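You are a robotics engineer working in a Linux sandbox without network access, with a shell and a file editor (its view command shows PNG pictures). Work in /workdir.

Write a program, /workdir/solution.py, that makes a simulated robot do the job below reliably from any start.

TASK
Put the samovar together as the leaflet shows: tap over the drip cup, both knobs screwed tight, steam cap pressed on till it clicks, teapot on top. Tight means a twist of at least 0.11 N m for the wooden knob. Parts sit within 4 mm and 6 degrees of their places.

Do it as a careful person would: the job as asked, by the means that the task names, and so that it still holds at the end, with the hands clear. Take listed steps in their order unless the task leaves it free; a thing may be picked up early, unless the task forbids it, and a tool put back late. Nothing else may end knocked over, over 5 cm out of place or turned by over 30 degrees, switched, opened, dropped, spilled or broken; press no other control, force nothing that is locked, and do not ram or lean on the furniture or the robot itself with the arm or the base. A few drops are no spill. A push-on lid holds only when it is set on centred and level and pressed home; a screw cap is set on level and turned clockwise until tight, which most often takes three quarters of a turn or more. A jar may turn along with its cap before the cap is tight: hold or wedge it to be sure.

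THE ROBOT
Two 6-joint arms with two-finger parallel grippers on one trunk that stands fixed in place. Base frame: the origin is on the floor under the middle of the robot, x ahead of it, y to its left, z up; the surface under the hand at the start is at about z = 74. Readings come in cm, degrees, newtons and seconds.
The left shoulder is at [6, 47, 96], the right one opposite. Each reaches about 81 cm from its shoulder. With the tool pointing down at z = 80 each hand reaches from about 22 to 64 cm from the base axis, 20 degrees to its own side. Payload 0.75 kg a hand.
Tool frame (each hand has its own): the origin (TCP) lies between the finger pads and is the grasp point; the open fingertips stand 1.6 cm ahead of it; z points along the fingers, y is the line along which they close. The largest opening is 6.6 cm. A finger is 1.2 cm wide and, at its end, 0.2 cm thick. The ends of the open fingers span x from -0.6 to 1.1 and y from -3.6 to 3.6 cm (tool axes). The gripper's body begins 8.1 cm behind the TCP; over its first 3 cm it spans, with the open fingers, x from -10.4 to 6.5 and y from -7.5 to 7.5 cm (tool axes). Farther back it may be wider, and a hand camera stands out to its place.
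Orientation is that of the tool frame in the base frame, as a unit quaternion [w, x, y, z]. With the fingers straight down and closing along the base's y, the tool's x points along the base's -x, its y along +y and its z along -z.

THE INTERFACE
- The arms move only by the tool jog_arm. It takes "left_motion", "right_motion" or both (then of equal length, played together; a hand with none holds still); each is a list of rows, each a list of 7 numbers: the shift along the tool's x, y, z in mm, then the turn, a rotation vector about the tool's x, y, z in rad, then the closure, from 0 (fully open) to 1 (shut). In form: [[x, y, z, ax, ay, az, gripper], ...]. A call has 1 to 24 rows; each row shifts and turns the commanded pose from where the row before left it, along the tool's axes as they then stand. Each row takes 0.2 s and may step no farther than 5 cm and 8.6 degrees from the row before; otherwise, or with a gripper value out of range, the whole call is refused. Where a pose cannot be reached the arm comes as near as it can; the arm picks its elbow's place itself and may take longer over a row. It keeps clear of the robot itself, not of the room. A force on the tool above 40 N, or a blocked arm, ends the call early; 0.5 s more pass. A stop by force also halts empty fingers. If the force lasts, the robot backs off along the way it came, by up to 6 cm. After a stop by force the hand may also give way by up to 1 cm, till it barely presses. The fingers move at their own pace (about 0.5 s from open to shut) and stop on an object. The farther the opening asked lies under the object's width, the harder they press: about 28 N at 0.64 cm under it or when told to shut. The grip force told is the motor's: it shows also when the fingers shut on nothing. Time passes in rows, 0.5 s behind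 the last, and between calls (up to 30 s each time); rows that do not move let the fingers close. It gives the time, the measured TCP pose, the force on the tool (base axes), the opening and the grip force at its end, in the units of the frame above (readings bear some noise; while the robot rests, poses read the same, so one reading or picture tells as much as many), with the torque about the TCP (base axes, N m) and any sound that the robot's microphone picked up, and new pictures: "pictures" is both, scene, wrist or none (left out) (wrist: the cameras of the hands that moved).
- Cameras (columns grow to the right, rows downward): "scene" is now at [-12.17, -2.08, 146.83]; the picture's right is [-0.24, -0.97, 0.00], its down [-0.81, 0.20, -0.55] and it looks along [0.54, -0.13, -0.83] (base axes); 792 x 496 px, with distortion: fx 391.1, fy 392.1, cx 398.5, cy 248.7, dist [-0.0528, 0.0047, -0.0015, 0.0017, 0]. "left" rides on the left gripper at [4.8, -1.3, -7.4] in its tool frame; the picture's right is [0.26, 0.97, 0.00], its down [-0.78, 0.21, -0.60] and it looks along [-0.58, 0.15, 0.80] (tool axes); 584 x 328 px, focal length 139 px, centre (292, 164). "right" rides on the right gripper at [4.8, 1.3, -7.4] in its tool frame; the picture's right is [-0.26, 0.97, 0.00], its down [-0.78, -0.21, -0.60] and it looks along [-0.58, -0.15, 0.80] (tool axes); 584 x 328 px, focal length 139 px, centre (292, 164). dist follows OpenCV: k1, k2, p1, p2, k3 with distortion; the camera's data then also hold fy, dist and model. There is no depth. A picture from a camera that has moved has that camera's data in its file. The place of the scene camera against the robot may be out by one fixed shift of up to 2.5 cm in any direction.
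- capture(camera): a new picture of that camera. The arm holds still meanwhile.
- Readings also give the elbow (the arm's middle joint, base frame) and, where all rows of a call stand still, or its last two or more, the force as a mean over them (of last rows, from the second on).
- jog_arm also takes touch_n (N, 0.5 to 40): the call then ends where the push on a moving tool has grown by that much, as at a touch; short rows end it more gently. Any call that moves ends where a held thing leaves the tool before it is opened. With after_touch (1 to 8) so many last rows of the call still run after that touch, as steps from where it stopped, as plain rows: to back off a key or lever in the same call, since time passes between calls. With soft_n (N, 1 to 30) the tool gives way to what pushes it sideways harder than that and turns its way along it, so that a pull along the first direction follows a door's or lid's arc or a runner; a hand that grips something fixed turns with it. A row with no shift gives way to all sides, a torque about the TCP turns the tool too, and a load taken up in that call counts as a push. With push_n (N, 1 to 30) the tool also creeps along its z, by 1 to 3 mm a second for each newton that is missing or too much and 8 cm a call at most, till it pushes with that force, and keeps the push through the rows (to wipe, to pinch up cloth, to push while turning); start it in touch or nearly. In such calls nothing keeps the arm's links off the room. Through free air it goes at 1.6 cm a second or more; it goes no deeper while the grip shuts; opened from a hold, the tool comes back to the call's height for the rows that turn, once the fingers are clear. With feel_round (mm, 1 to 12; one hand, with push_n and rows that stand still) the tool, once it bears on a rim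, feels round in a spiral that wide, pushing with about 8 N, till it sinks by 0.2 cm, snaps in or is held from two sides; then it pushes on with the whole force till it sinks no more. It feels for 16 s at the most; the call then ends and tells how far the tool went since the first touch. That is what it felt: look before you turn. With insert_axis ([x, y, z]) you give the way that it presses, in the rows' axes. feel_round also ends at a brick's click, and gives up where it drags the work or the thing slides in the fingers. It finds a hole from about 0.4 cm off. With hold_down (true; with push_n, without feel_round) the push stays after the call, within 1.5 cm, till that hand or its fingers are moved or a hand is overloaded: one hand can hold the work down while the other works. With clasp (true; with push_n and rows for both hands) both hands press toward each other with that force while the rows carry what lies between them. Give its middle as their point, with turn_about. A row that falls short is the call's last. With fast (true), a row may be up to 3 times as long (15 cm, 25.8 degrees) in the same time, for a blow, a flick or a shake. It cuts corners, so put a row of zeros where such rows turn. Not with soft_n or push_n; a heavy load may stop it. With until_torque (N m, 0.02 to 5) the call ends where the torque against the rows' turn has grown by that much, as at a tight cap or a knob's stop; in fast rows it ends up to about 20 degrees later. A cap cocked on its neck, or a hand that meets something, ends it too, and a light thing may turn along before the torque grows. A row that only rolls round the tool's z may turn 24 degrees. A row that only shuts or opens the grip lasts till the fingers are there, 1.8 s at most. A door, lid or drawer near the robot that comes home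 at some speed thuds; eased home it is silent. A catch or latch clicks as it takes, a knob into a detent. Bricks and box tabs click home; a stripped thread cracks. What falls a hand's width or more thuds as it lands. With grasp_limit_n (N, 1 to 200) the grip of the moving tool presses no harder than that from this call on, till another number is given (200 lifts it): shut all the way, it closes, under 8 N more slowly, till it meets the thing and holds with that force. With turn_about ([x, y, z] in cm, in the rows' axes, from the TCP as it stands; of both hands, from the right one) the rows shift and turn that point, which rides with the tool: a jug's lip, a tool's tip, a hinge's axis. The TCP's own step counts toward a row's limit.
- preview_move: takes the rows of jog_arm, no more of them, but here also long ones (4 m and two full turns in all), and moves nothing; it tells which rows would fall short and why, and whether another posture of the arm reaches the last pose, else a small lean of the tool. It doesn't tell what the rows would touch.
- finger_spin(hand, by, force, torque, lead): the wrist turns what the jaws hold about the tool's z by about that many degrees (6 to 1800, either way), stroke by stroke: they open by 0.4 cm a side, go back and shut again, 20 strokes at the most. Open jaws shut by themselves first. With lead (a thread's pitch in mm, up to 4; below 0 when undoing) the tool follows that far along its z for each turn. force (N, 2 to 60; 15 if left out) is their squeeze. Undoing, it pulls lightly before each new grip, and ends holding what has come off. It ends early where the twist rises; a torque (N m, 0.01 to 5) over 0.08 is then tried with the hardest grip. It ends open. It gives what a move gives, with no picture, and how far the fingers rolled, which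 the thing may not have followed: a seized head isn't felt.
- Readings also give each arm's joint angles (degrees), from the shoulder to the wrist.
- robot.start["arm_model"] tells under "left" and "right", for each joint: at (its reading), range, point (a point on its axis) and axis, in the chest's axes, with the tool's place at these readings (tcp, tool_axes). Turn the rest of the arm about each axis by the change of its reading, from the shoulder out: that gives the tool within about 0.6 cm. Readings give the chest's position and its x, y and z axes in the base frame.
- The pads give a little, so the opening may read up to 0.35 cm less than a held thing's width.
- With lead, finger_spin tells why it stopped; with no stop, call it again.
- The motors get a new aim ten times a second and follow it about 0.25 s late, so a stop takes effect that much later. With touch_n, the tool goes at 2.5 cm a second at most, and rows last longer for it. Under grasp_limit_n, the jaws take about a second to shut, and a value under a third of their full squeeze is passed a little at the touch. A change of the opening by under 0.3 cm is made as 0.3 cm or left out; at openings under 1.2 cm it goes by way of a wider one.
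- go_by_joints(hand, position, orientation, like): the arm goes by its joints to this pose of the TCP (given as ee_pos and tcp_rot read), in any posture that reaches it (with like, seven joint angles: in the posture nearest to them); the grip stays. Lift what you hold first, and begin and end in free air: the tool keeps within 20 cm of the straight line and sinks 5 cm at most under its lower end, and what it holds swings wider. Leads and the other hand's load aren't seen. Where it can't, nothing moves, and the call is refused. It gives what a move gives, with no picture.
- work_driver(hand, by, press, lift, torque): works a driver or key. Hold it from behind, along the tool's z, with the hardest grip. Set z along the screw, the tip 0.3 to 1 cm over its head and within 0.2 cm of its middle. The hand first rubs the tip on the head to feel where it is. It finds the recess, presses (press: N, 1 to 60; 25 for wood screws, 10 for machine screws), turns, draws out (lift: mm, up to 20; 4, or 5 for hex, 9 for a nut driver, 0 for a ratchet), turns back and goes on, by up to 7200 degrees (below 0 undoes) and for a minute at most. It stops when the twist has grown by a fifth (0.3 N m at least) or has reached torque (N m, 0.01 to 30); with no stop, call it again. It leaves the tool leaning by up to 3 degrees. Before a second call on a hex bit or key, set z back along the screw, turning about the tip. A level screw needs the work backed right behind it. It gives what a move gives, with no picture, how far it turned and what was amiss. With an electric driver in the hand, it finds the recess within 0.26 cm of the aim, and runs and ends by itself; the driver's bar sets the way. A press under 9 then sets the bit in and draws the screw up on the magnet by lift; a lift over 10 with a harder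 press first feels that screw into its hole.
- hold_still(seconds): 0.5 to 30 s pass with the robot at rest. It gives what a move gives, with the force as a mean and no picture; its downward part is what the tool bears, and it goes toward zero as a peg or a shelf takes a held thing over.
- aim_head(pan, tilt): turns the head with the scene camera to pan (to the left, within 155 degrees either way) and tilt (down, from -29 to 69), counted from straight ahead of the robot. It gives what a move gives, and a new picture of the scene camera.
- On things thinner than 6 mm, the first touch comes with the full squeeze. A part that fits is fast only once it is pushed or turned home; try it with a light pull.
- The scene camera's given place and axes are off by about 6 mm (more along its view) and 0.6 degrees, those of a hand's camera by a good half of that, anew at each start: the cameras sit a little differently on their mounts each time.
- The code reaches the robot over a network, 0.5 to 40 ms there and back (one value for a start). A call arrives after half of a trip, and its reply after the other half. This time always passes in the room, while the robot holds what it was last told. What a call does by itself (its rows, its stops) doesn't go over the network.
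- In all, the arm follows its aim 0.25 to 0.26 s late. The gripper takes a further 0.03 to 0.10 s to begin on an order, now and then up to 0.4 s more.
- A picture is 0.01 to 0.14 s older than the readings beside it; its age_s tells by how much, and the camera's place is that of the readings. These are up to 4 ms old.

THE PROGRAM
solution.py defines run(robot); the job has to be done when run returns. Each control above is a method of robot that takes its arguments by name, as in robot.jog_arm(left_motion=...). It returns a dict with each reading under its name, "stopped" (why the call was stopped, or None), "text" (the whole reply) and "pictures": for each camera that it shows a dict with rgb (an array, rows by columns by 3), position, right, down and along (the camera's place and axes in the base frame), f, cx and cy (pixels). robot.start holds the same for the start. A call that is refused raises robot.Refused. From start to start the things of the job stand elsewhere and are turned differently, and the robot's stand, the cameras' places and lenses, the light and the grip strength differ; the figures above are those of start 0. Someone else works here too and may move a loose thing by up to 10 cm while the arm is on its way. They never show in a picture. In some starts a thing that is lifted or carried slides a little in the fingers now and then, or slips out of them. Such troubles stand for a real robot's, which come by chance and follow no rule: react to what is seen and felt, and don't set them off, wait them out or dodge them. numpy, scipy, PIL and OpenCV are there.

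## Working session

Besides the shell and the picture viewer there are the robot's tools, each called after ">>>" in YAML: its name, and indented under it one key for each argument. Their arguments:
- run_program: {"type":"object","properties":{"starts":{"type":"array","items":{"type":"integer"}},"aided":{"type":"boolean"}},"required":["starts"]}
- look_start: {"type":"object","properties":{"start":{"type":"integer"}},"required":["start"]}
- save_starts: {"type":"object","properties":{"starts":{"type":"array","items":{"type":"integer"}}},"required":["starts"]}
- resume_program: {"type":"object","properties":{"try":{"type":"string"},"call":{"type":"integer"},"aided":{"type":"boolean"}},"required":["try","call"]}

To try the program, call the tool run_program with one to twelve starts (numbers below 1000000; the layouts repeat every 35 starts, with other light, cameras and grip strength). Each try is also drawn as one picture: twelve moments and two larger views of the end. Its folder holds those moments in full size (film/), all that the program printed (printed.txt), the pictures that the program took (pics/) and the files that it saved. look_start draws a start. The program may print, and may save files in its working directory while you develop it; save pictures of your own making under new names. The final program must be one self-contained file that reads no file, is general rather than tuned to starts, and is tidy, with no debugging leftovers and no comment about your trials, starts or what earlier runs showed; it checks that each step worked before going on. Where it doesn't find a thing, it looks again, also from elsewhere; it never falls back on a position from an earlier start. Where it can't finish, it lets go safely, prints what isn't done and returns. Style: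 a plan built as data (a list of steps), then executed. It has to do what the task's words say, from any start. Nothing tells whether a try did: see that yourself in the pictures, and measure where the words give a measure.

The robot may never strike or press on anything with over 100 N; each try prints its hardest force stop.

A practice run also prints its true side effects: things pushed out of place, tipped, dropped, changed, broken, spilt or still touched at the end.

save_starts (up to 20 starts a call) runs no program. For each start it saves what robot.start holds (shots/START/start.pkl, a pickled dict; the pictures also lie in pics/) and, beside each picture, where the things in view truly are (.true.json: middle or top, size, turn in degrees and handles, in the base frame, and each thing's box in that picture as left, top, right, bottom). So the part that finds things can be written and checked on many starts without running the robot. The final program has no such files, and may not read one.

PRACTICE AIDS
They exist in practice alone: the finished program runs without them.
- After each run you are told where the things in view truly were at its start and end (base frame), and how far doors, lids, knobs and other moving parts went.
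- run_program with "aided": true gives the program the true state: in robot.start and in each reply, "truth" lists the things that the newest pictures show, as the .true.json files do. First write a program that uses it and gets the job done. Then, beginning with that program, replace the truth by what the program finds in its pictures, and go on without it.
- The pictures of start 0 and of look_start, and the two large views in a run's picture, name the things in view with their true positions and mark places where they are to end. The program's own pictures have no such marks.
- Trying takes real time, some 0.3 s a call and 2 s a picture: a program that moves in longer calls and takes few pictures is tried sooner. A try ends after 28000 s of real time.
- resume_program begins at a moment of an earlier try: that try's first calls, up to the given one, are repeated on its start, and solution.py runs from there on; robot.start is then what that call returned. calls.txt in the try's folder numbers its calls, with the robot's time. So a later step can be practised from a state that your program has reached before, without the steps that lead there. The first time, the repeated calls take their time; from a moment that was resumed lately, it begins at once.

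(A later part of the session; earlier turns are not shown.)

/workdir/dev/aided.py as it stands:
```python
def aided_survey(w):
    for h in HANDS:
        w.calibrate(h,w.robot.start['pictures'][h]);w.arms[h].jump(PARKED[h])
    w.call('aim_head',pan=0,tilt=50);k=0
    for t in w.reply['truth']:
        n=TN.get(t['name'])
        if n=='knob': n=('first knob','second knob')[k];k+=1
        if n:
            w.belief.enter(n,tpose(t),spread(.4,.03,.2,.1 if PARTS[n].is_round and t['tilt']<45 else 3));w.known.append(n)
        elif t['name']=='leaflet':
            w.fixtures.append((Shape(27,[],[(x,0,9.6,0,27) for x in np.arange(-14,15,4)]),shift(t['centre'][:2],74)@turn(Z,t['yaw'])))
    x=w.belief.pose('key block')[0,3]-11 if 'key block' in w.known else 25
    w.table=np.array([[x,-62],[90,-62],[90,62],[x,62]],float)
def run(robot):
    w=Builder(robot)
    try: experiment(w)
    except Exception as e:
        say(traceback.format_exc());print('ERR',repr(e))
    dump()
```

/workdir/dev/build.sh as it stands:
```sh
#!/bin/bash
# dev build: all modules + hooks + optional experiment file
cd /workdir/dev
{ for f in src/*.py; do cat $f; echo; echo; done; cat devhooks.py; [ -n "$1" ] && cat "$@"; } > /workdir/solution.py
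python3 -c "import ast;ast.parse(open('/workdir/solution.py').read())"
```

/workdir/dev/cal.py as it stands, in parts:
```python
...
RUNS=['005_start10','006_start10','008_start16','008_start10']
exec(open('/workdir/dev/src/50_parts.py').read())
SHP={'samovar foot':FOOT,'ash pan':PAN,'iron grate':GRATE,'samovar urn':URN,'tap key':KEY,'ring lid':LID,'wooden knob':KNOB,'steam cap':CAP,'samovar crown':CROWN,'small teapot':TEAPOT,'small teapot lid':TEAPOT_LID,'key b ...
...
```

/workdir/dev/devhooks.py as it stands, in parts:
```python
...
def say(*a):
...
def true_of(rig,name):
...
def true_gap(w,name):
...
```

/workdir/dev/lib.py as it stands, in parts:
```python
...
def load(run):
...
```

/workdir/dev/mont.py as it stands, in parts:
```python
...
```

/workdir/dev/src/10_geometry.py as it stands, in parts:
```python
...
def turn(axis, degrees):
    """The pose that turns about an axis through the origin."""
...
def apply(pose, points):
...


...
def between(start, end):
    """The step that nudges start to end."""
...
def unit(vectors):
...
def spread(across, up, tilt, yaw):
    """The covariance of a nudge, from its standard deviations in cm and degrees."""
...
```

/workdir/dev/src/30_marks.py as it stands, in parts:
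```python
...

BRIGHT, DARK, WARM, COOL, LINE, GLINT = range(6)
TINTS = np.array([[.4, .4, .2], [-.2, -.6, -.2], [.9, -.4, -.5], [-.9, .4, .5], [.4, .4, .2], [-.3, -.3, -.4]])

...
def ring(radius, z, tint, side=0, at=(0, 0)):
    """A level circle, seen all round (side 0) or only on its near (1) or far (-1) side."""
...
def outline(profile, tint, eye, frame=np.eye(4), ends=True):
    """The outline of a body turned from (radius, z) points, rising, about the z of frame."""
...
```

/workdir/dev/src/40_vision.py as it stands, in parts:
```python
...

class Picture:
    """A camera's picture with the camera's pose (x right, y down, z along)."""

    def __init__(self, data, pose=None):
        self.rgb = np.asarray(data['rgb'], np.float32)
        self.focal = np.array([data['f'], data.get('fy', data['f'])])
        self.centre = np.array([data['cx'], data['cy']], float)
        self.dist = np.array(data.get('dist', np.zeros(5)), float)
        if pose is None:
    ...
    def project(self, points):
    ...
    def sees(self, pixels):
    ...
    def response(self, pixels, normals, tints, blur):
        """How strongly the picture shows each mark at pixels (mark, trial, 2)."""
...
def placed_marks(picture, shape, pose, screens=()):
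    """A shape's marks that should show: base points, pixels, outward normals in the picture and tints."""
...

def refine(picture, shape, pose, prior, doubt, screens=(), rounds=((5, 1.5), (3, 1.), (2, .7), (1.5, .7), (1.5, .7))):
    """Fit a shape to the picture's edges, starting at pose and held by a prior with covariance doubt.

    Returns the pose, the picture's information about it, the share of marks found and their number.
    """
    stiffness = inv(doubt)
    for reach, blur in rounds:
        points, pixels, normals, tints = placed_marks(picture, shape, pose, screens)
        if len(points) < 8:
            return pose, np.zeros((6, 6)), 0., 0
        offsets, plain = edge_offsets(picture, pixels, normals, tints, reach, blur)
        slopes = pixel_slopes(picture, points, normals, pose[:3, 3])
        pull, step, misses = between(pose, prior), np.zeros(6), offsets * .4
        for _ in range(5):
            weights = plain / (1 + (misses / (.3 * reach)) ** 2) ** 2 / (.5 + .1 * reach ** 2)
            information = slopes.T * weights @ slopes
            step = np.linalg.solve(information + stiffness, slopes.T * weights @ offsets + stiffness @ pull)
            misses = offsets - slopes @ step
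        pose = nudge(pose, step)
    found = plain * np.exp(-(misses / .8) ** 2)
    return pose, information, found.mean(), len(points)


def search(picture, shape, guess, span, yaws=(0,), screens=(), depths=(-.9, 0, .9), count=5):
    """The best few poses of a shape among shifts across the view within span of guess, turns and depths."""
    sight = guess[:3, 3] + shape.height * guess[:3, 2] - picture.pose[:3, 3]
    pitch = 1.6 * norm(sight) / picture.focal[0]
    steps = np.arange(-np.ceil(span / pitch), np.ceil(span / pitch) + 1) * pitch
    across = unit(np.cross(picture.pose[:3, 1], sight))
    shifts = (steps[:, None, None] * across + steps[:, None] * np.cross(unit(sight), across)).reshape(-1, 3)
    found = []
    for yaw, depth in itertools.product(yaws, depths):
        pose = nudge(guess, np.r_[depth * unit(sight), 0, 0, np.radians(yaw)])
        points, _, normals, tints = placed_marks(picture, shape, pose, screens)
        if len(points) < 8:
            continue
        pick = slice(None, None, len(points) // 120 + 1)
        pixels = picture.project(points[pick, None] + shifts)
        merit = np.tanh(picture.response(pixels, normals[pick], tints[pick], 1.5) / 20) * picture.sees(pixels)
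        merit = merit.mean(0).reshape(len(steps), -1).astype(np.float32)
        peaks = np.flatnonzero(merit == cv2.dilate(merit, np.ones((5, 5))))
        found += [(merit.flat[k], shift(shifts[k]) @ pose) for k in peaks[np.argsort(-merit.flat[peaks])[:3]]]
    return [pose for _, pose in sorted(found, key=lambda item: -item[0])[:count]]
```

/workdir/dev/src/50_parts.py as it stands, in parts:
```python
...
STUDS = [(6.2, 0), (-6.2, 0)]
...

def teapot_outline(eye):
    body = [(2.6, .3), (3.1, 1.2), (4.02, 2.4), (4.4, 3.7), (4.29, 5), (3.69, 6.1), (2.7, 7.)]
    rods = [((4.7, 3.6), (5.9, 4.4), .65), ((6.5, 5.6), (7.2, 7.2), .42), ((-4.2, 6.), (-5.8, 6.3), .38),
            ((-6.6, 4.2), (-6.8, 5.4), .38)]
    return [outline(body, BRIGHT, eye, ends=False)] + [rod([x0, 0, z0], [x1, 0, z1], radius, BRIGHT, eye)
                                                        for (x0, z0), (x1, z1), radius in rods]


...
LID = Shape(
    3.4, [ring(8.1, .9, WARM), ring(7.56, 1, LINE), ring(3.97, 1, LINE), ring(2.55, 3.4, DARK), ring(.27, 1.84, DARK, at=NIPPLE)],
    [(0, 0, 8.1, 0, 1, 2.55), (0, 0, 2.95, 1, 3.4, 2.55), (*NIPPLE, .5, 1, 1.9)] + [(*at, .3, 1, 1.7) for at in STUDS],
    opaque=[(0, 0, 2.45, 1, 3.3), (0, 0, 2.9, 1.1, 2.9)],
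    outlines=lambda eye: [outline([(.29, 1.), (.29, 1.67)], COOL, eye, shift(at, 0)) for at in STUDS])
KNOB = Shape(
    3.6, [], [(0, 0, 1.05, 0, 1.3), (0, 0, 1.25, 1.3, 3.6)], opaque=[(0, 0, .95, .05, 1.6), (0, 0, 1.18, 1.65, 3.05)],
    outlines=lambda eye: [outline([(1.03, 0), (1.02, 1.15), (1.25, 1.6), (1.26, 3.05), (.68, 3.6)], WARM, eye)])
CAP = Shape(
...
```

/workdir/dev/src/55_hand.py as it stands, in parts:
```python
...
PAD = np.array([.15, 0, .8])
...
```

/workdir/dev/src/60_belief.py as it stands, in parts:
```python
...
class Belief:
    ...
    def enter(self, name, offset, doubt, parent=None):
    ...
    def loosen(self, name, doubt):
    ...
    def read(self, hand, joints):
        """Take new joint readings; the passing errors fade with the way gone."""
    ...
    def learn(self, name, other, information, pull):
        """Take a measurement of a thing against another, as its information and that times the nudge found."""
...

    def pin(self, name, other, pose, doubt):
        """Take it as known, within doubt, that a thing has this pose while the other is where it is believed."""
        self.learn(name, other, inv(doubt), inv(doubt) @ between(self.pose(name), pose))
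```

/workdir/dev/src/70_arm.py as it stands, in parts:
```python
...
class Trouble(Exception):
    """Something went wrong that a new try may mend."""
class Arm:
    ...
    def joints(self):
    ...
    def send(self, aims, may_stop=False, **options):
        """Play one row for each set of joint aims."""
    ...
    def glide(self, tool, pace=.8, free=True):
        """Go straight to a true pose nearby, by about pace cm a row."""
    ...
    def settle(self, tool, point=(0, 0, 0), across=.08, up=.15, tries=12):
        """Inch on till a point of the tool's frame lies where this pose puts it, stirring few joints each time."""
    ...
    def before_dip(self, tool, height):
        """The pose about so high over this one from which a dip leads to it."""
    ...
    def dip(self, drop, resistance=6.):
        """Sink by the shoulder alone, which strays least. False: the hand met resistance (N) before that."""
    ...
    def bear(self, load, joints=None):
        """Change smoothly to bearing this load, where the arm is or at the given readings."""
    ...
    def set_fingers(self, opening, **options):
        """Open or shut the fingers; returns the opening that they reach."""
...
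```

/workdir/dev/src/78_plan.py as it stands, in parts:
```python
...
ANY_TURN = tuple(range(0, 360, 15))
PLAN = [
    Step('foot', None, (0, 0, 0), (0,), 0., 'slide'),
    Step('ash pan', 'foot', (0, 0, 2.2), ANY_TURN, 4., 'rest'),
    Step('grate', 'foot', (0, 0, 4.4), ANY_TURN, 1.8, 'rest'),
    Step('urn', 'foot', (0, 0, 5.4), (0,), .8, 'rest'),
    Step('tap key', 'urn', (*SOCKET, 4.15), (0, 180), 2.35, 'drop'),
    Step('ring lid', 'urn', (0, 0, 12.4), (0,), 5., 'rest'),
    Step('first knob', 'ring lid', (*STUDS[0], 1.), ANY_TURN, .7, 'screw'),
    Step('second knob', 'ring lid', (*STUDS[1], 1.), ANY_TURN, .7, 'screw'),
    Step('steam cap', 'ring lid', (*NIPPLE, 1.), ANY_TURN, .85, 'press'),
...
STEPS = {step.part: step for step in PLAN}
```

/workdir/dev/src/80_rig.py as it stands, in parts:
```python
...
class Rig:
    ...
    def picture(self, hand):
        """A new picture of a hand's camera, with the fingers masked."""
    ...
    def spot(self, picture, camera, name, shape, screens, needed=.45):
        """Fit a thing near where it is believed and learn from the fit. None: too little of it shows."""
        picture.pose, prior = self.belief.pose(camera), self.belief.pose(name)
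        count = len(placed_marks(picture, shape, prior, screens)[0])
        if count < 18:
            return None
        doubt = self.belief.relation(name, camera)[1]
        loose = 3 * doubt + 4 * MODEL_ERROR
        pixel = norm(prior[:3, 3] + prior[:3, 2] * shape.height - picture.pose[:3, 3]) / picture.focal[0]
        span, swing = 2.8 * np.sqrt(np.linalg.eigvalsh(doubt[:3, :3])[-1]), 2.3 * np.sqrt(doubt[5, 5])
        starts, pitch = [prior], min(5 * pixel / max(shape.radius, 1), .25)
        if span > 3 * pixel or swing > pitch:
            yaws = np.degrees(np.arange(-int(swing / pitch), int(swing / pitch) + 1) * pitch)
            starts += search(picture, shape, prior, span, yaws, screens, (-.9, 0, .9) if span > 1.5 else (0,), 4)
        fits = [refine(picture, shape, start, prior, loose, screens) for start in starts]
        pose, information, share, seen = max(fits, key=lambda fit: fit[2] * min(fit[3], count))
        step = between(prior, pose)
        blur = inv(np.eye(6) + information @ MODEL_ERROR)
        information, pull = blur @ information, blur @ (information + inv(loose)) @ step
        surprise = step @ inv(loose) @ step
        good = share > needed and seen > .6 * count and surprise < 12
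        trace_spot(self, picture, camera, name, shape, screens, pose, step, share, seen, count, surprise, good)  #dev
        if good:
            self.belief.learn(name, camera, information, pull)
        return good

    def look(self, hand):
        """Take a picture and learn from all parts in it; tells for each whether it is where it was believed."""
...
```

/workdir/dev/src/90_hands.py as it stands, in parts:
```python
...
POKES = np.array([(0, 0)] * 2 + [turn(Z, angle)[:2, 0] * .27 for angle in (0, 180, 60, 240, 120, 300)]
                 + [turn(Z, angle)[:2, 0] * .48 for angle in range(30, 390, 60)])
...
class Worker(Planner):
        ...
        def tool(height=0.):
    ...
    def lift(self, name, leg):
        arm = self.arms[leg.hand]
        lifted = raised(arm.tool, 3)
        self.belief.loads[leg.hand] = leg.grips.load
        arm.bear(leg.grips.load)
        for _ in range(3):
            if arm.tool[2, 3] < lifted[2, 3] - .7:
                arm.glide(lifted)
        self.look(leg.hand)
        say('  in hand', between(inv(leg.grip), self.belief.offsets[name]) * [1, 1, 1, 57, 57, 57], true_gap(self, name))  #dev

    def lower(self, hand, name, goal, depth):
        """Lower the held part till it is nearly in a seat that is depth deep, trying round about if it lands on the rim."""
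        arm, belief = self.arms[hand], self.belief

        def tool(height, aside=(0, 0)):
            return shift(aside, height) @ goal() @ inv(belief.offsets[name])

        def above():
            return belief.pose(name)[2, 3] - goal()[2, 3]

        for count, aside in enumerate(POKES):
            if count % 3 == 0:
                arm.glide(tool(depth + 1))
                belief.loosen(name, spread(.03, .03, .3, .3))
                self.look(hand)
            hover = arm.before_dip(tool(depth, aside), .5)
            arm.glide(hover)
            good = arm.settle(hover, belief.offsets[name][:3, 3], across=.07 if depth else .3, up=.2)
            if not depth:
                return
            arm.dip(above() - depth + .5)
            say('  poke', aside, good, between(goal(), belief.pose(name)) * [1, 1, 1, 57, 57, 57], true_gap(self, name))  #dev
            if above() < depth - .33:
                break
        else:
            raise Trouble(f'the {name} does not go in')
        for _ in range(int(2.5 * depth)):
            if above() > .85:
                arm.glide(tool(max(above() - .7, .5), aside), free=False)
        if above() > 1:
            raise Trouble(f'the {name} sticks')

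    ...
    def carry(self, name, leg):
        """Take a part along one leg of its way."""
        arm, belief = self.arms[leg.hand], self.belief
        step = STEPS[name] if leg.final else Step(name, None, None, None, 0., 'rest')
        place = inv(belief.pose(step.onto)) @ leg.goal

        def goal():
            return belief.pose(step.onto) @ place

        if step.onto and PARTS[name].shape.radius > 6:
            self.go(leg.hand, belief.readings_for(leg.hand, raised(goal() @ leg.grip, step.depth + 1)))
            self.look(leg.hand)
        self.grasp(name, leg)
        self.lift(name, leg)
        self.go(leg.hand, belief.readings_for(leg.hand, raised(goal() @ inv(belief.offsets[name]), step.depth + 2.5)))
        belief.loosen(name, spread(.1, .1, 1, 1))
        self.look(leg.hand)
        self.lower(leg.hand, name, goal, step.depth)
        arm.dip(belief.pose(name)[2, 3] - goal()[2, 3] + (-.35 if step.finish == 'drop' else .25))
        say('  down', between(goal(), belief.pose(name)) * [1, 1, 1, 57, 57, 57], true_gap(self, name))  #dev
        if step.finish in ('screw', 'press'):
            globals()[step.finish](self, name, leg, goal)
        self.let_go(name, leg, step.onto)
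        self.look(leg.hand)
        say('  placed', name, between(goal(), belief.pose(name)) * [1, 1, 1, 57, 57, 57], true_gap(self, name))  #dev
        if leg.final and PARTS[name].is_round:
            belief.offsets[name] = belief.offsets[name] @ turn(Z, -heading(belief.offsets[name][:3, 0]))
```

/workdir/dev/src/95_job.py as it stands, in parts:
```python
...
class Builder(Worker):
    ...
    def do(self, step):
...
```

View /workdir/runs/019_start2/film.png

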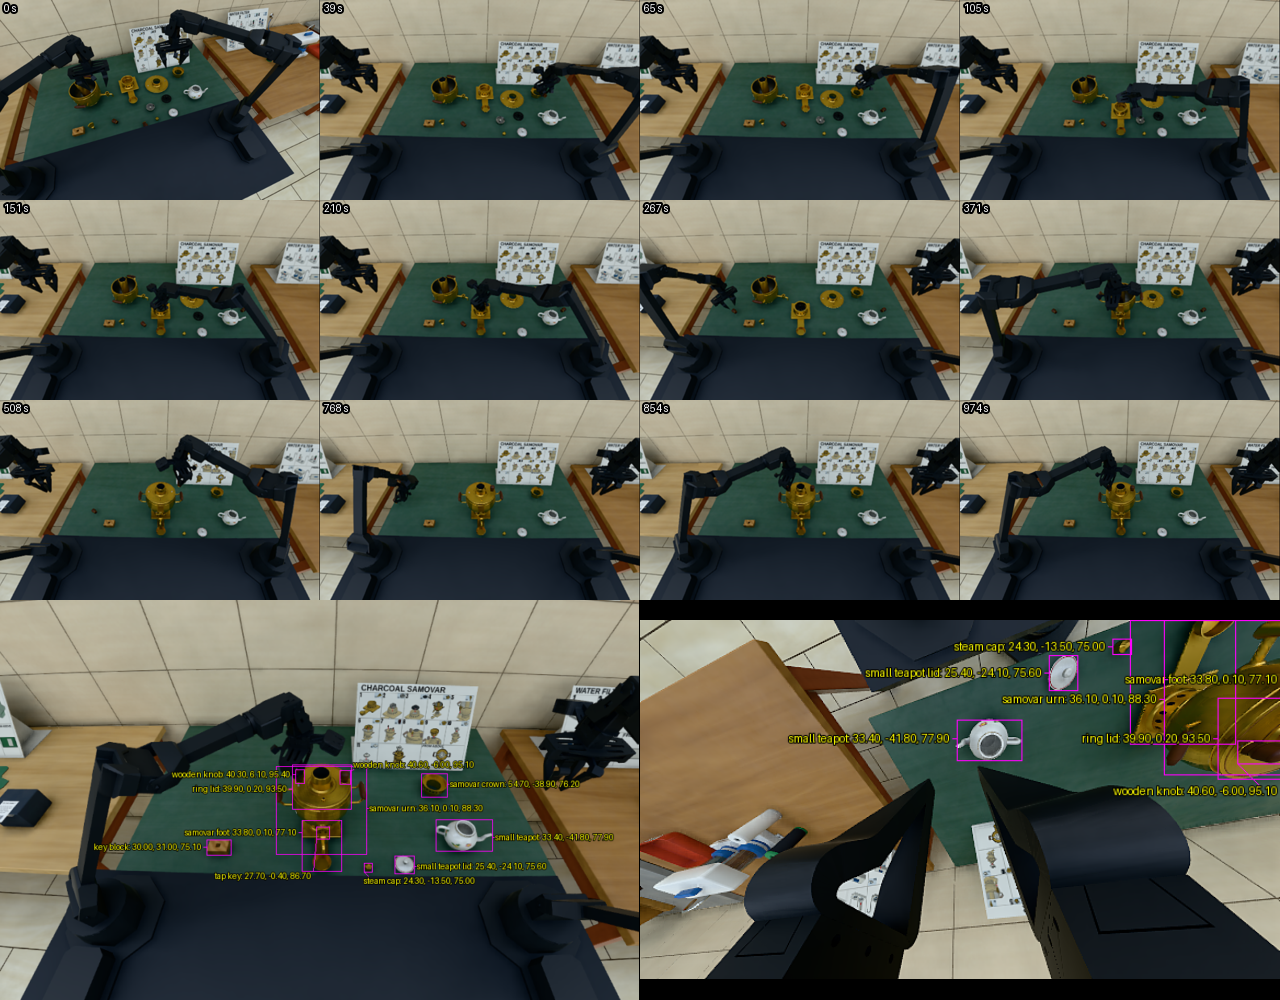

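```bash
cd /workdir/dev; cat views.py lib.py calls.py; grep -E '^\[(4[5-9][0-9]|3[4-9][0-9]|40[0-9]|41[01])\]' ../runs/019_start2/say.txt | grep -E 'dip|spot (first|second|ring)' | cut -c1-170 | head -70
```

```text
# views.py RUN call[:name] ... : raw picture (call) or overlay (call:name)
exec(open('lib.py').read())
L,V=load(sys.argv[1]);ims=[]
for a in sys.argv[2:]:
    i,_,n=a.partition(':');i=int(i)
    vs=[v for v in V if v[0]==i and (not n or v[1].startswith(n) or v[1].endswith(n))]
    r=L[i-1][2];h=vs[0][2].split()[0] if vs else list(r['pictures'])[0]
    if not n:
        im=r['pictures'][h]['rgb'];im=np.clip(255*(im/255.)**.75,0,255).astype(np.uint8);ims+=[cv2.resize(im[:300,0:300],(300,300)),im[:300,284:584]] if h!='scene' else [im[100:400,100:400],im[100:400,400:700]];continue
    _,name,camera,cp,pose,others,good,share=vs[-1];p=Picture(r['pictures'][h],cp)
    if h!='scene':
        M=mounts(V,0);mask(p,cp@inv(M[h]),r[h+'_width'])
    im=overlay(p,PARTS[name].shape,pose,300,[(PARTS[n].shape,g) for n,g in others]);cv2.putText(im,f'{i} {name} {share:.2f}',(2,12),0,.45,(255,255,255));ims.append(im)
montage(ims,4)
import glob,sys
for f in sorted(glob.glob('/workdir/dev/src/*.py'))+['/workdir/dev/devhooks.py']: exec(compile(open(f).read(),f,'exec'))
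from mont import montage
def say(*a): pass
SH={n:(KNOB if n=='knob' else PARTS[n].shape) for n in TN.values()}
def load(run):
    d=glob.glob(f'/workdir/runs/{run}*')[0];return pickle.load(open(d+'/log.pkl','rb'))
def mask(p,tool,w):
    for hull, side in itertools.product(FINGER_HULLS, (1, -1)):
        c=apply(tool,(np.array(hull)+Y*w/2)*[1,side,1]);cv2.fillConvexPoly(p.free,cv2.convexHull(np.clip(p.project(c),-3e3,3e3).astype(np.int32)),0)
    p.free=cv2.erode(p.free,np.ones((5,5)));p.free[285:]=0
def truecam(r,h,P0,mount,skip=()):
    p=Picture(r['pictures'][h],P0.copy());mask(p,P0@inv(mount),r[h+'_width'])
    A=[(SH[TN[t['name']]],tpose(t),t) for t in r['truth'] if t['name'] in TN]
    T=[(s,g) for s,g,t in A if t['tilt'] in (0,92) and norm(g[:3,3]-P0[:3,3])<60 and TN[t['name']] not in skip]
    def marks():
        L=[placed_marks(p,s,g,[(a,b) for a,b,_ in A if b is not g]) for s,g in T];return [np.concatenate(x) for x in zip(*L)]
    if not T or len(marks()[0])<60: return None
    for reach,blur in ((9,2.5),(7,2.),(5,1.5),(4,1.5),(3,1.),(2,.7),(1.5,.7),(1.5,.7)):
        P,px,nr,ti=marks();off,pl=edge_offsets(p,px,nr,ti,reach,blur);J=-pixel_slopes(p,P,nr,p.pose[:3,3]);e=off*.4
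        for _ in range(5):
            w=pl/(1+(e/(.3*reach))**2)**2;H=J.T*w@J+np.diag([1,1,1,300,300,300]);d=np.linalg.solve(H,J.T*w@off);e=off-J@d
        p.pose=nudge(p.pose,d)
    return p.pose,(pl*np.exp(-(e/.8)**2)).mean(),len(P),H
def mounts(LOGV,start):
    r=pickle.load(open(f'/workdir/shots/{start%35}/start.pkl','rb'))
    M={}
    for i,name,camera,cp,pose,_,_,_ in LOGV:
        if name in HANDS: M[name]=inv(pose)@cp
    return M
exec(open('lib.py').read())
L,V=load(sys.argv[1]);h=sys.argv[2];a,b=int(sys.argv[3]),int(sys.argv[4])
for i,(c,arg,r) in list(enumerate(L,1))[a-1:b]:
    if c!='capture': print(i,c,r['time'],r[h+'_ee_pos'],read_joints(r,h).round(1),'F',r[h+'_contact_force'],r[h+'_wrist_torque'],'w',r[h+'_width'],r[h+'_grasp_force'],(r['stopped'] or '')[:60])
[343]     spot ring lid    ok  d18 sh0.65 n84/86 sur0.2 [-0.07  0.02  0.12] [-0.   0.2  0.1] true-fit [ 0.05  0.09 -0.05] yaw 0 tilt 0
[343]     spot first knob  BAD d11 sh0.04 n29/30 sur0.0 [0.01 0.02 0.01] [ 0.2 -0.  -0. ] true-fit [-0.05 -0.07  0.2 ] yaw -172 tilt 1
[345]     spot ring lid    ok  d17 sh0.68 n79/80 sur0.1 [0.02 0.01 0.02] [-0.2  0.1 -0. ] true-fit [ 0.02  0.13 -0.02] yaw 0 tilt 0
[345]     spot first knob  BAD d11 sh0.04 n30/31 sur0.0 [0.   0.01 0.  ] [-0.1 -0.  -0. ] true-fit [-0.03 -0.    0.17] yaw -172 tilt 2
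[351]       dip 0.2 0.27 F 0.84
[352]       dip 0.4 0.44 F 1.18
[353]       dip 0.6 0.80 F 1.18
[354]       dip 0.8 0.83 F 1.96
[355]       dip 1.0 0.83 F 4.25
[356]       dip 1.2 0.86 F 4.96
[357]       dip 1.4 0.86 F 7.31
[364]       dip 0.2 0.28 F 1.11
[365]       dip 0.4 0.61 F 0.18
[366]       dip 0.6 0.61 F 1.52
[367]       dip 0.8 0.61 F 4.4
[368]       dip 1.0 0.63 F 7.9
[378]       dip 0.2 0.27 F 0.59
[379]       dip 0.4 0.44 F 0.62
[380]       dip 0.6 0.49 F 0.85
[381]       dip 0.8 0.62 F 2.65
[382]       dip 1.0 0.62 F 4.2
[383]       dip 1.2 0.62 F 5.91
[384]       dip 1.4 0.63 F 12.35
[386]     spot ring lid    ok  d17 sh0.48 n74/74 sur1.4 [0.13 0.05 0.21] [-0.  -0.6 -0. ] true-fit [-0.29 -0.11  0.37] yaw 0 tilt 3
[386]     spot first knob  BAD d11 sh0.12 n29/30 sur0.3 [ 0.   -0.11 -0.04] [-0.  0.  0.] true-fit [0.01 0.08 0.26] yaw -170 tilt 3
[388]       dip 0.2 0.05 F -1.82
[389]       dip 0.4 0.04 F -0.46
[390]       dip 0.6 0.22 F -0.15
[391]       dip 0.8 0.55 F 0.09
[392]       dip 1.0 0.64 F 0.85
[393]       dip 1.2 0.64 F 2.3
[394]       dip 1.4 0.64 F 4.94
[395]       dip 1.6 0.65 F 5.89
[396]       dip 1.8 0.65 F 7.34
[397]       dip 0.2 0.00 F 5.63
[398]       dip 0.4 0.00 F 5.23
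[399]       dip 0.6 0.00 F 5.33
[400]       dip 0.8 -0.00 F 4.62
[401]       dip 1.0 -0.00 F 6.23
[402]       dip 1.2 -0.00 F 10.72
[403]       dip 1.4 -0.00 F 11.08
[404]       dip 1.6 0.01 F 13.08
[411]     spot ring lid    ok  d18 sh0.69 n222/217 sur0.6 [-0.15 -0.1  -0.05] [-0.1  0.2  0. ] true-fit [ 0.07  0.14 -0.03] yaw 5 tilt 0
[411]     spot first knob  BAD d18 sh0.09 n40/40 sur0.6 [-0.01 -0.3   0.05] [1.4 0.1 0. ] true-fit [0.58 0.34 1.6 ] yaw -177 tilt 0
[455]     spot second knob ok  d11 sh0.70 n33/28 sur0.5 [0.1  0.11 0.11] [ 0.7 -0.6  0. ] true-fit [-0.01 -0.05 -0.09] yaw 170 tilt 0
[459]     spot ring lid    ok  d19 sh0.65 n97/98 sur0.6 [-0.16 -0.17  0.03] [-0.1 -0.  -0.2] true-fit [ 0.01  0.25 -0.04] yaw 5 tilt 0
[459]     spot second knob BAD d11 sh0.05 n33/33 sur0.0 [ 0.02 -0.03  0.01] [0. 0. 0.] true-fit [-0.1   0.22  0.11] yaw 170 tilt 1
[459]     spot first knob  BAD d23 sh0.86 n35/21 sur14.1 [ 0.55 -0.6   1.29] [ 1.6  1.8 -0.1] true-fit [-0.02  0.64  0.42] yaw 161 tilt 0
[461]     spot ring lid    ok  d17 sh0.72 n77/79 sur0.6 [-0.06 -0.05 -0.04] [ 0.2  0.2 -0. ] true-fit [-0.05  0.13  0.04] yaw 5 tilt 0
[461]     spot second knob BAD d11 sh0.10 n33/33 sur0.2 [ 0.1  -0.02  0.01] [ 0.3 -0.   0. ] true-fit [-0.18  0.25  0.2 ] yaw 169 tilt 1
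[465]       dip 0.2 0.30 F -0.84
[466]       dip 0.4 0.29 F 0.35
[467]       dip 0.6 0.54 F -0.36
[468]       dip 0.8 0.62 F 1.47
[469]       dip 1.0 0.75 F 5.5
[470]       dip 1.2 0.75 F 5.46
[471]       dip 1.4 0.75 F 5.26
[472]       dip 1.6 0.76 F 8.63
[476]       dip 0.2 0.34 F 0.11
[477]       dip 0.4 0.36 F -0.59
[478]       dip 0.6 0.47 F 0.21
[479]       dip 0.8 0.48 F 0.92
[480]       dip 1.0 0.55 F 8.63
[482]       dip 0.2 0.03 F 0.98
[483]       dip 0.4 0.08 F -0.31
[484]       dip 0.6 0.38 F 1.07
[485]       dip 0.8 0.38 F 1.02
[486]       dip 1.0 0.39 F 3.5
[487]       dip 1.2 0.39 F 5.22
[488]       dip 1.4 0.40 F 12.66
```

```bash
cd /workdir/dev; python3 views.py 019 343 343:first 343:ring 411:ring 411:first 461:second 461:ring 461 ; python3 - <<'EOF'
exec(open('lib.py').read())
L,V=load('019')
for i in (404,405,406,407,411,472):
    r=L[i-1][2]
    print(i,L[i-1][0],r['time'],[ {k:v for k,v in t.items() if k not in ('box','size')} for t in r['truth'] if t['name'] in ('wooden knob','ring lid')])
print(L[405][2]['text'])
EOF
```

```text
404 jog_arm 574.0 [{'name': 'ring lid', 'centre': [40.0, 0.1, 93.5], 'yaw': -90.0, 'tilt': 0, 'foot_top_z': [91.8, 95.2]}, {'name': 'wooden knob', 'centre': [40.0, -6.1, 95.2], 'yaw': -49.0, 'tilt': 0, 'foot_top_z': [93.4, 97.0]}, {'name': 'wooden knob', 'centre': [38.9, 43.2, 75.2], 'yaw': 130.0, 'tilt': 92, 'foot_top_z': [73.7, 76.8]}]
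405 jog_arm 575.5 [{'name': 'ring lid', 'centre': [40.0, 0.1, 93.5], 'yaw': -90.0, 'tilt': 0, 'foot_top_z': [91.8, 95.2]}, {'name': 'wooden knob', 'centre': [40.0, -6.1, 95.2], 'yaw': -49.0, 'tilt': 0, 'foot_top_z': [93.4, 97.0]}, {'name': 'wooden knob', 'centre': [38.9, 43.2, 75.2], 'yaw': 130.0, 'tilt': 92, 'foot_top_z': [73.7, 76.8]}]
406 finger_spin 667.7 [{'name': 'ring lid', 'centre': [39.9, 0.3, 93.5], 'yaw': -92.0, 'tilt': 0, 'foot_top_z': [91.8, 95.2]}, {'name': 'wooden knob', 'centre': [39.7, -5.9, 95.1], 'yaw': -63.0, 'tilt': 0, 'foot_top_z': [93.3, 96.9]}, {'name': 'wooden knob', 'centre': [38.9, 43.2, 75.2], 'yaw': 130.0, 'tilt': 92, 'foot_top_z': [73.7, 76.8]}]
407 finger_spin 728.5 [{'name': 'ring lid', 'centre': [39.9, 0.4, 93.5], 'yaw': -89.0, 'tilt': 0, 'foot_top_z': [91.8, 95.2]}, {'name': 'wooden knob', 'centre': [39.9, -5.8, 95.1], 'yaw': 68.0, 'tilt': 0, 'foot_top_z': [93.3, 96.9]}, {'name': 'wooden knob', 'centre': [38.9, 43.2, 75.2], 'yaw': 130.0, 'tilt': 92, 'foot_top_z': [73.7, 76.8]}]
411 capture 734.1 [{'name': 'ring lid', 'centre': [39.9, 0.2, 93.5], 'yaw': -84.0, 'tilt': 0, 'foot_top_z': [91.8, 95.2]}, {'name': 'wooden knob', 'centre': [40.6, -6.0, 95.1], 'yaw': 72.0, 'tilt': 0, 'foot_top_z': [93.3, 96.9]}, {'name': 'wooden knob', 'centre': [38.9, 43.2, 75.2], 'yaw': 130.0, 'tilt': 92, 'foot_top_z': [73.7, 76.8]}]
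472 jog_arm 829.5 [{'name': 'ring lid', 'centre': [39.9, 0.2, 93.5], 'yaw': -84.0, 'tilt': 0, 'foot_top_z': [91.8, 95.2]}, {'name': 'wooden knob', 'centre': [40.6, -6.0, 95.1], 'yaw': 72.0, 'tilt': 0, 'foot_top_z': [93.3, 96.9]}, {'name': 'wooden knob', 'centre': [39.9, 6.4, 95.4], 'yaw': -69.0, 'tilt': 1, 'foot_top_z': [93.6, 97.2]}]
time: 667.7
left_ee_pos: [26.08, 46.96, 109.0]
left_tcp_rot: [-0.003, 0.001, 1.0, 0.0]
left_contact_force: [1.2, -0.6, 1.1]
left_mean force: [1.45, -0.18, 0.53]
left_wrist_torque: [-0.01, -0.08, -0.02]
left_width: 1.59
left_grasp_force: 0.1
left_joint angles: [0.2, -29.4, 0.0, 111.9, 0.0, 97.9, 0.0]
left_elbow: [-3.5, 46.99, 125.1]
right_ee_pos: [39.93, -6.57, 94.46]
right_tcp_rot: [0.007, 0.637, 0.771, 0.002]
right_contact_force: [-0.6, -0.4, 0.6]
right_mean force: [-0.46, -0.37, 0.91]
right_wrist_torque: [0.04, -0.02, 0.01]
right_width: 1.96
right_grasp_force: 14.8
right_joint angles: [50.3, 36.8, 0.0, 57.0, -0.7, 85.8, 129.4]
right_elbow: [20.5, -29.51, 116.39]
chest position: [-0.0, -0.01, 96.01]
chest axes: [[1.0, 0.0, 0.0], [0.0, 1.0, 0.0], [0.0, 0.0, 1.0]]
head pan, tilt: [0.1, 50.0]
fingers rolled: 364.0
strokes: 6
stopped: the arm has no room for the strokes
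```

View /workdir/v.png

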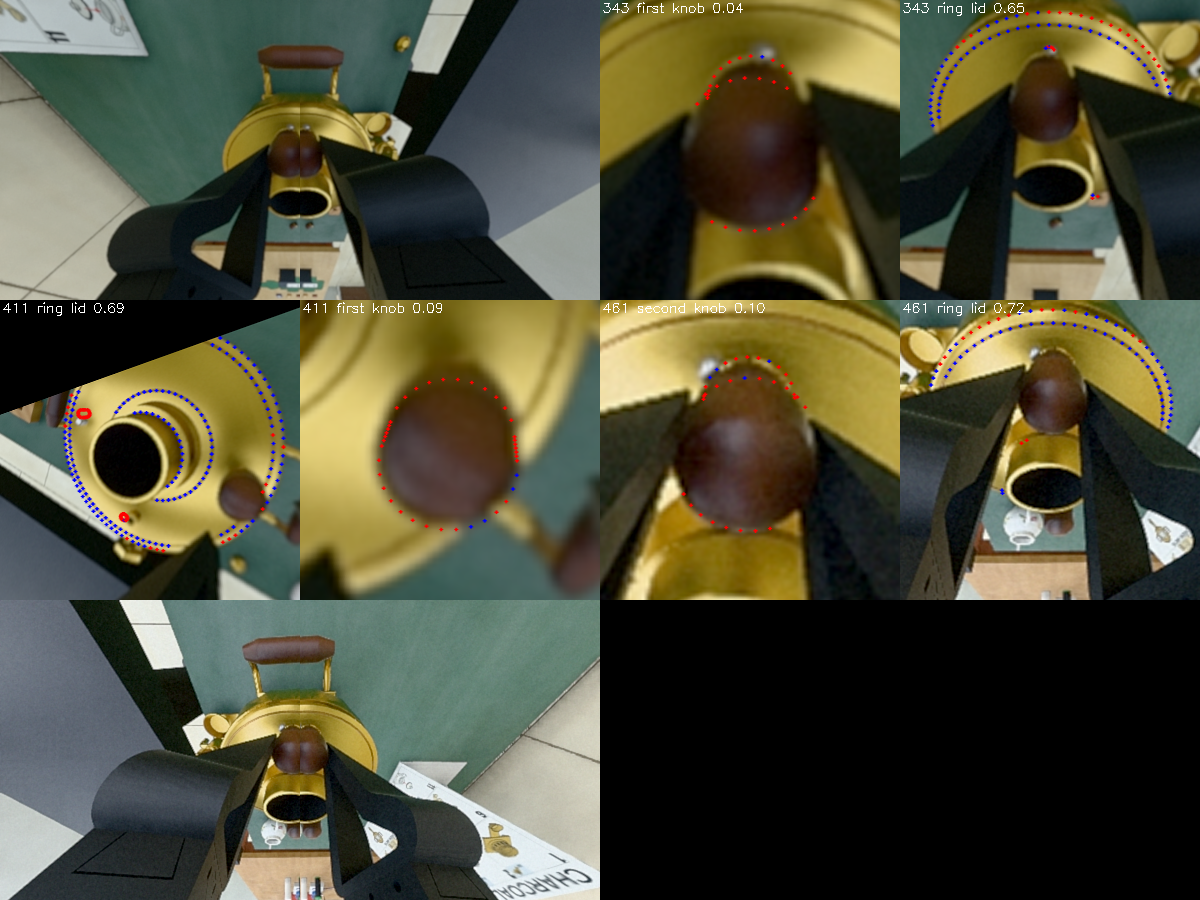

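```bash
cd /workdir/dev
python3 - <<'EOF'
exec(open('lib.py').read())
L,V=load('019')
r=L[406][2];print({k:v for k,v in r.items() if not k.startswith(('left','right','chest','truth','text','aims'))})
print(pickle.load(open('/workdir/shots/2/start.pkl','rb'))['arm_model']['right'])
print([ (v[0],v[1],round(v[7],2)) for v in V if 'knob' in v[1] and norm(v[3][:3,3]-v[4][:3,3])<18])
EOF
python3 views.py 019 8:first 10:first 148:second 150:second 330:first 332:first 339:first 455:second
```

```text
{'stopped': None, 'time': 728.5, 'head pan, tilt': [0.1, 50.0], 'fingers rolled': 201.0, 'strokes': 4, 'pictures': {}}
{'at': [38.87, -0.13, 0.0, 91.06, 0.0, 90.04, 38.77], 'range': [[-175.0, 175.0], [-104.0, 70.0], [0.0, 0.0], [2.0, 178.0], [-175.0, 175.0], [-105.0, 126.0], [-175.0, 175.0]], 'point': [[6.0, -47.0, -4.8], [6.0, -47.0, 0.0], [6.0, -47.0, 0.0], [10.58, -43.31, 30.01], [26.15, -30.76, 29.69], [33.94, -24.48, 29.52], [33.8, -24.59, 19.05]], 'axis': [[0.0, 0.0, 1.0], [-0.6275, 0.7786, 0.0], [0.0, 0.0, 0.0], [-0.6275, 0.7786, 0.0], [0.7785, 0.6275, -0.0163], [-0.6275, 0.7786, 0.0001], [-0.0133, -0.0106, -0.9999]], 'slides': [False, False, False, False, False, False, False], 'tcp': [33.68, -24.69, 9.55], 'tool_axes': [[-0.9999, -0.0008, 0.0125], [-0.0009, 0.9999, -0.0106], [-0.0125, -0.0106, -0.9999]]}
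[(7, 'first knob', np.float64(0.65)), (9, 'first knob', np.float64(0.59)), (18, 'first knob', np.float64(0.49)), (23, 'first knob', np.float64(0.9)), (25, 'first knob', np.float64(0.85)), (34, 'first knob', np.float64(0.88)), (148, 'second knob', np.float64(0.75)), (150, 'second knob', np.float64(0.85)), (158, 'second knob', np.float64(0.91)), (162, 'second knob', np.float64(0.85)), (164, 'second knob', np.float64(0.86)), (174, 'second knob', np.float64(0.89)), (304, 'first knob', np.float64(0.82)), (306, 'first knob', np.float64(0.84)), (312, 'first knob', np.float64(0.82)), (316, 'first knob', np.float64(0.47)), (318, 'first knob', np.float64(0.45)), (327, 'first knob', np.float64(0.69)), (331, 'first knob', np.float64(0.72)), (333, 'first knob', np.float64(0.79)), (339, 'first knob', np.float64(0.7)), (343, 'first knob', np.float64(0.04)), (345, 'first knob', np.float64(0.04)), (386, 'first knob', np.float64(0.12)), (411, 'first knob', np.float64(0.09)), (417, 'second knob', np.float64(0.85)), (419, 'second knob', np.float64(0.85)), (426, 'second knob', np.float64(0.75)), (430, 'second knob', np.float64(0.18)), (432, 'second knob', np.float64(0.38)), (441, 'second knob', np.float64(0.52)), (447, 'second knob', np.float64(0.83)), (449, 'second knob', np.float64(0.82)), (455, 'second knob', np.float64(0.7)), (459, 'second knob', np.float64(0.05)), (461, 'second knob', np.float64(0.1)), (490, 'second knob', np.float64(0.08)), (519, 'second knob', np.float64(0.03)), (550, 'second knob', np.float64(0.11)), (584, 'second knob', np.float64(0.06))]Traceback (most recent call last):
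  File "/workdir/dev/views.py", line 7, in <module>
    r=L[i-1][2];h=vs[0][2].split()[0] if vs else list(r['pictures'])[0]
                                                 ~~~~~~~~~~~~~~~~~~~^^^
IndexError: list index out of range
```

```bash
cd /workdir/dev; python3 views.py 019 9:first 18:first 150:second 306:first 316:first 333:first 430:second 441:second
```

```text
(no output)
```

View /workdir/v.png

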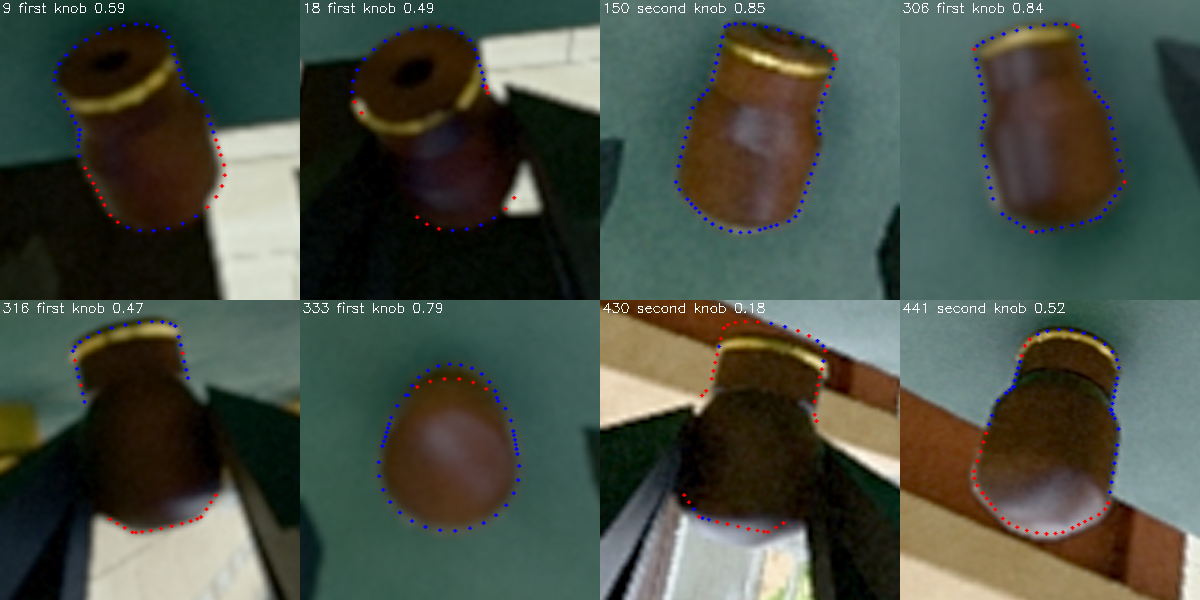

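```bash
cd /workdir/dev; python3 - <<'EOF'
import re
def sub(f,a,b):
    s=open('src/'+f).read();assert s.count(a)==1,(f,a,s.count(a));open('src/'+f,'w').write(s.replace(a,b))
open('ed.py','w').write('''def sub(f,a,b):
    f=f if f.startswith('/') else '/workdir/dev/src/'+f
    s=open(f).read();assert s.count(a)==1,(f,a,s.count(a));open(f,'w').write(s.replace(a,b))
''')
sub('30_marks.py','BRIGHT, DARK, WARM, COOL, LINE, GLINT = range(6)','BRIGHT, DARK, WARM, COOL, BROWN, LINE, GLINT = range(7)')
sub('30_marks.py','[-.9, .4, .5], [.4','[-.9, .4, .5], [.5, -1, 0], [.4')
sub('50_parts.py','''def teapot_outline(eye):''','''def knob_outline(eye):
    rows = outline([(1.03, 0), (1.02, 1.15), (1.25, 1.6), (1.26, 3.05), (.68, 3.6)], BROWN, eye)
    rows[rows[:, 2] < .1, 12] = WARM
    return [rows]


def teapot_outline(eye):''')
sub('50_parts.py','''    3.6, [], [(0, 0, 1.05, 0, 1.3), (0, 0, 1.25, 1.3, 3.6)], opaque=[(0, 0, .95, .05, 1.6), (0, 0, 1.18, 1.65, 3.05)],
    outlines=lambda eye: [outline([(1.03, 0), (1.02, 1.15), (1.25, 1.6), (1.26, 3.05), (.68, 3.6)], WARM, eye)])''',
'''    3.6, [ring(1.05, .13, GLINT, 1)], [(0, 0, 1.05, 0, 1.3), (0, 0, 1.25, 1.3, 3.6)],
    opaque=[(0, 0, .95, .05, 1.6), (0, 0, 1.18, 1.65, 3.05)], outlines=knob_outline)''')
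sub('50_parts.py','outline([(.29, 1.), (.29, 1.67)], COOL','outline([(.29, 1.), (.29, 1.75)], COOL')
sub('40_vision.py','''def search(picture''','''def best_turn(picture, shape, pose, swing, screens=()):
    """The pose, turned about its own axis by up to swing (rad), whose marks show best."""
    points, _, normals, tints = placed_marks(picture, shape, pose, screens)
    turns = pose @ turn(Z, np.degrees(np.linspace(-swing, swing, 2 * int(swing * shape.radius / .15) + 3)))
    pixels = picture.project(np.swapaxes(apply(turns @ inv(pose), points), 0, 1))
    return turns[(np.tanh(picture.response(pixels, normals, tints, 1.) / 20) * picture.sees(pixels)).sum(0).argmax()]


def search(picture''')
sub('80_rig.py','''        pose, information, share, seen = max(fits, key=lambda fit: fit[2] * min(fit[3], count))
''','''        pose, information, share, seen = max(fits, key=lambda fit: fit[2] * min(fit[3], count))
        if shape is LID and seen:
            pose = best_turn(picture, shape, pose, min(swing + .03, .5), screens)
            pose, information, share, seen = refine(picture, shape, pose, prior, loose, screens, ROUNDS[2:])
''')
sub('40_vision.py','rounds=((5, 1.5), (3, 1.), (2, .7), (1.5, .7), (1.5, .7))):','rounds=ROUNDS):')
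sub('40_vision.py','class Picture:','ROUNDS = ((5, 1.5), (3, 1.), (2, .7), (1.5, .7), (1.5, .7))  # pixels of reach and blur in each round of a fit\n\n\nclass Picture:')
sub('60_belief.py','''    def pin(self''','''    def gauge(self, name, other, point, way, by, error):
        """Take it as known, within error, that a point of a thing lies farther along a way than believed."""
        slopes = np.r_[way, np.cross(point - self.pose(name)[:3, 3], way)] / error
        self.learn(name, other, np.outer(slopes, slopes), slopes * by / error)

    def pin(self''')
sub('90_hands.py','''                arm.glide(lifted)
        self.look(leg.hand)
''','''                arm.glide(lifted)
        point = apply(self.belief.pose(name) @ leg.grip, PAD[None])[0]
        self.belief.gauge(name, leg.hand, point, arm.tool[:3, 1], (arm.tool[:3, 3] - point) @ arm.tool[:3, 1], .04)
        self.look(leg.hand)
''')
sub('78_plan.py',"(*STUDS[0], 1.), ANY_TURN, .7","(*STUDS[0], 1.6), ANY_TURN, .2")
sub('78_plan.py',"(*STUDS[1], 1.), ANY_TURN, .7","(*STUDS[1], 1.6), ANY_TURN, .2")
s=open('src/90_hands.py').read()
a=s.index("        for count, aside in enumerate(POKES):");b=s.index("        for _ in range(int(2.5 * depth)):")
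s=s[:a]+'''        def poke(aside, with_look):
            if with_look:
                arm.glide(tool(depth + 1))
                belief.loosen(name, spread(.03, .03, .3, .3))
                self.look(hand)
            hover = arm.before_dip(tool(depth, aside), .5)
            arm.glide(hover)
            good = arm.settle(hover, belief.offsets[name][:3, 3], across=.07 if depth else .3, up=.2)
            if depth:
                arm.dip(above() - depth + .5)
            say('  poke', aside, good, between(goal(), belief.pose(name)) * [1, 1, 1, 57, 57, 57], true_gap(self, name))  #dev

        if not depth:
            return poke((0, 0), True)
        margin = min(.33, .55 * depth)
        if depth < .5:
            poke(.6 * unit(goal()[:2, 3] - belief.pose(STEPS[name].onto)[:2, 3]), True)
            belief.gauge(name, STEPS[name].onto, belief.pose(name)[:3, 3], Z, depth - above(), .02)
            rim = arm.tool[2, 3] - depth
        for count, aside in enumerate(POKES):
            poke(aside, count % 3 == 0)
            if above() < depth - margin:
                break
        else:
            raise Trouble(f'the {name} does not go in')
'''+s[b:]
s=s.replace("        arm.dip(belief.pose(name)[2, 3] - goal()[2, 3] + (-.35","        if step.finish != 'screw':\n            arm.dip(belief.pose(name)[2, 3] - goal()[2, 3] + (-.35")
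open('src/90_hands.py','w').write(s)
EOF
cat > e8.py <<'EOF'
def brief(r): return [l for l in r['text'].split('\n') if not l.startswith(('left_','right_','chest','head','time'))]
def tyaw(w,name):
    t=true_of(w,name);l=true_of(w,'ring lid');return f"knob {t['centre']} y{t['yaw']} t{t['tilt']} lid {l['centre']} y{l['yaw']} t{l['tilt']}" if t and l else ''
def screw(w,name,leg,goal):
    h=leg.hand;a=w.arms[h];a.bear(-2);total=0;top=.3 if name=='first knob' else .9
    for stroke in range(6):
        hit=False
        while a.aim[5]<160 and not hit:
            d=20 if total<450 else 8
            r=a.send(np.array([a.aim+np.eye(6)[5]*d]*3));total+=d
            tq=r[h+'_wrist_torque'][2];hit=abs(tq)>top or 'crack' in r['text']
            say('  TURN',total,f'lag {a.aim[5]-a.joints[5]:.2f}',r[h+'_wrist_torque'],r[h+'_contact_force'],r[h+'_width'],a.tool[:3,3],tyaw(w,name),brief(r))
        if hit: break
        a.set_fingers(3.3)
        n=int((a.aim[5]+160)/22)+1
        r=a.send(np.linspace(a.aim,np.r_[a.aim[:5],-160],n+1)[1:]);say('  BACK',r[h+'_wrist_torque'],a.tool[:3,3],tyaw(w,name))
        a.set_fingers(0);say('  SHUT',w.reply[h+'_wrist_torque'],a.tool[:3,3],tyaw(w,name))
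    w.belief.loosen('ring lid',spread(.1,.02,.2,3))
    w.belief.enter(name,inv(a.tool)@goal(),spread(.05,.1,.5,.1),h)
def press(w,name,leg,goal):
    a=w.arms[leg.hand];q=a.joints.copy()
    for f in (3,6,9,12,15,18,22,26,30):
        a.bear(-f,q);r=w.reply
        say('PRESS',f,brief(r),between(goal(),w.belief.pose(name))*[1,1,1,57,57,57],r[leg.hand+'_contact_force'],true_gap(w,name))
        if 'click' in r['text']: break
    a.bear(0,q)
def experiment(w):
    aided_survey(w)
    for st in PLAN:
        say('STEP',st.part)
        w.do(st)
EOF
./build.sh aided.py e8.py
```

```text
(no output)
```

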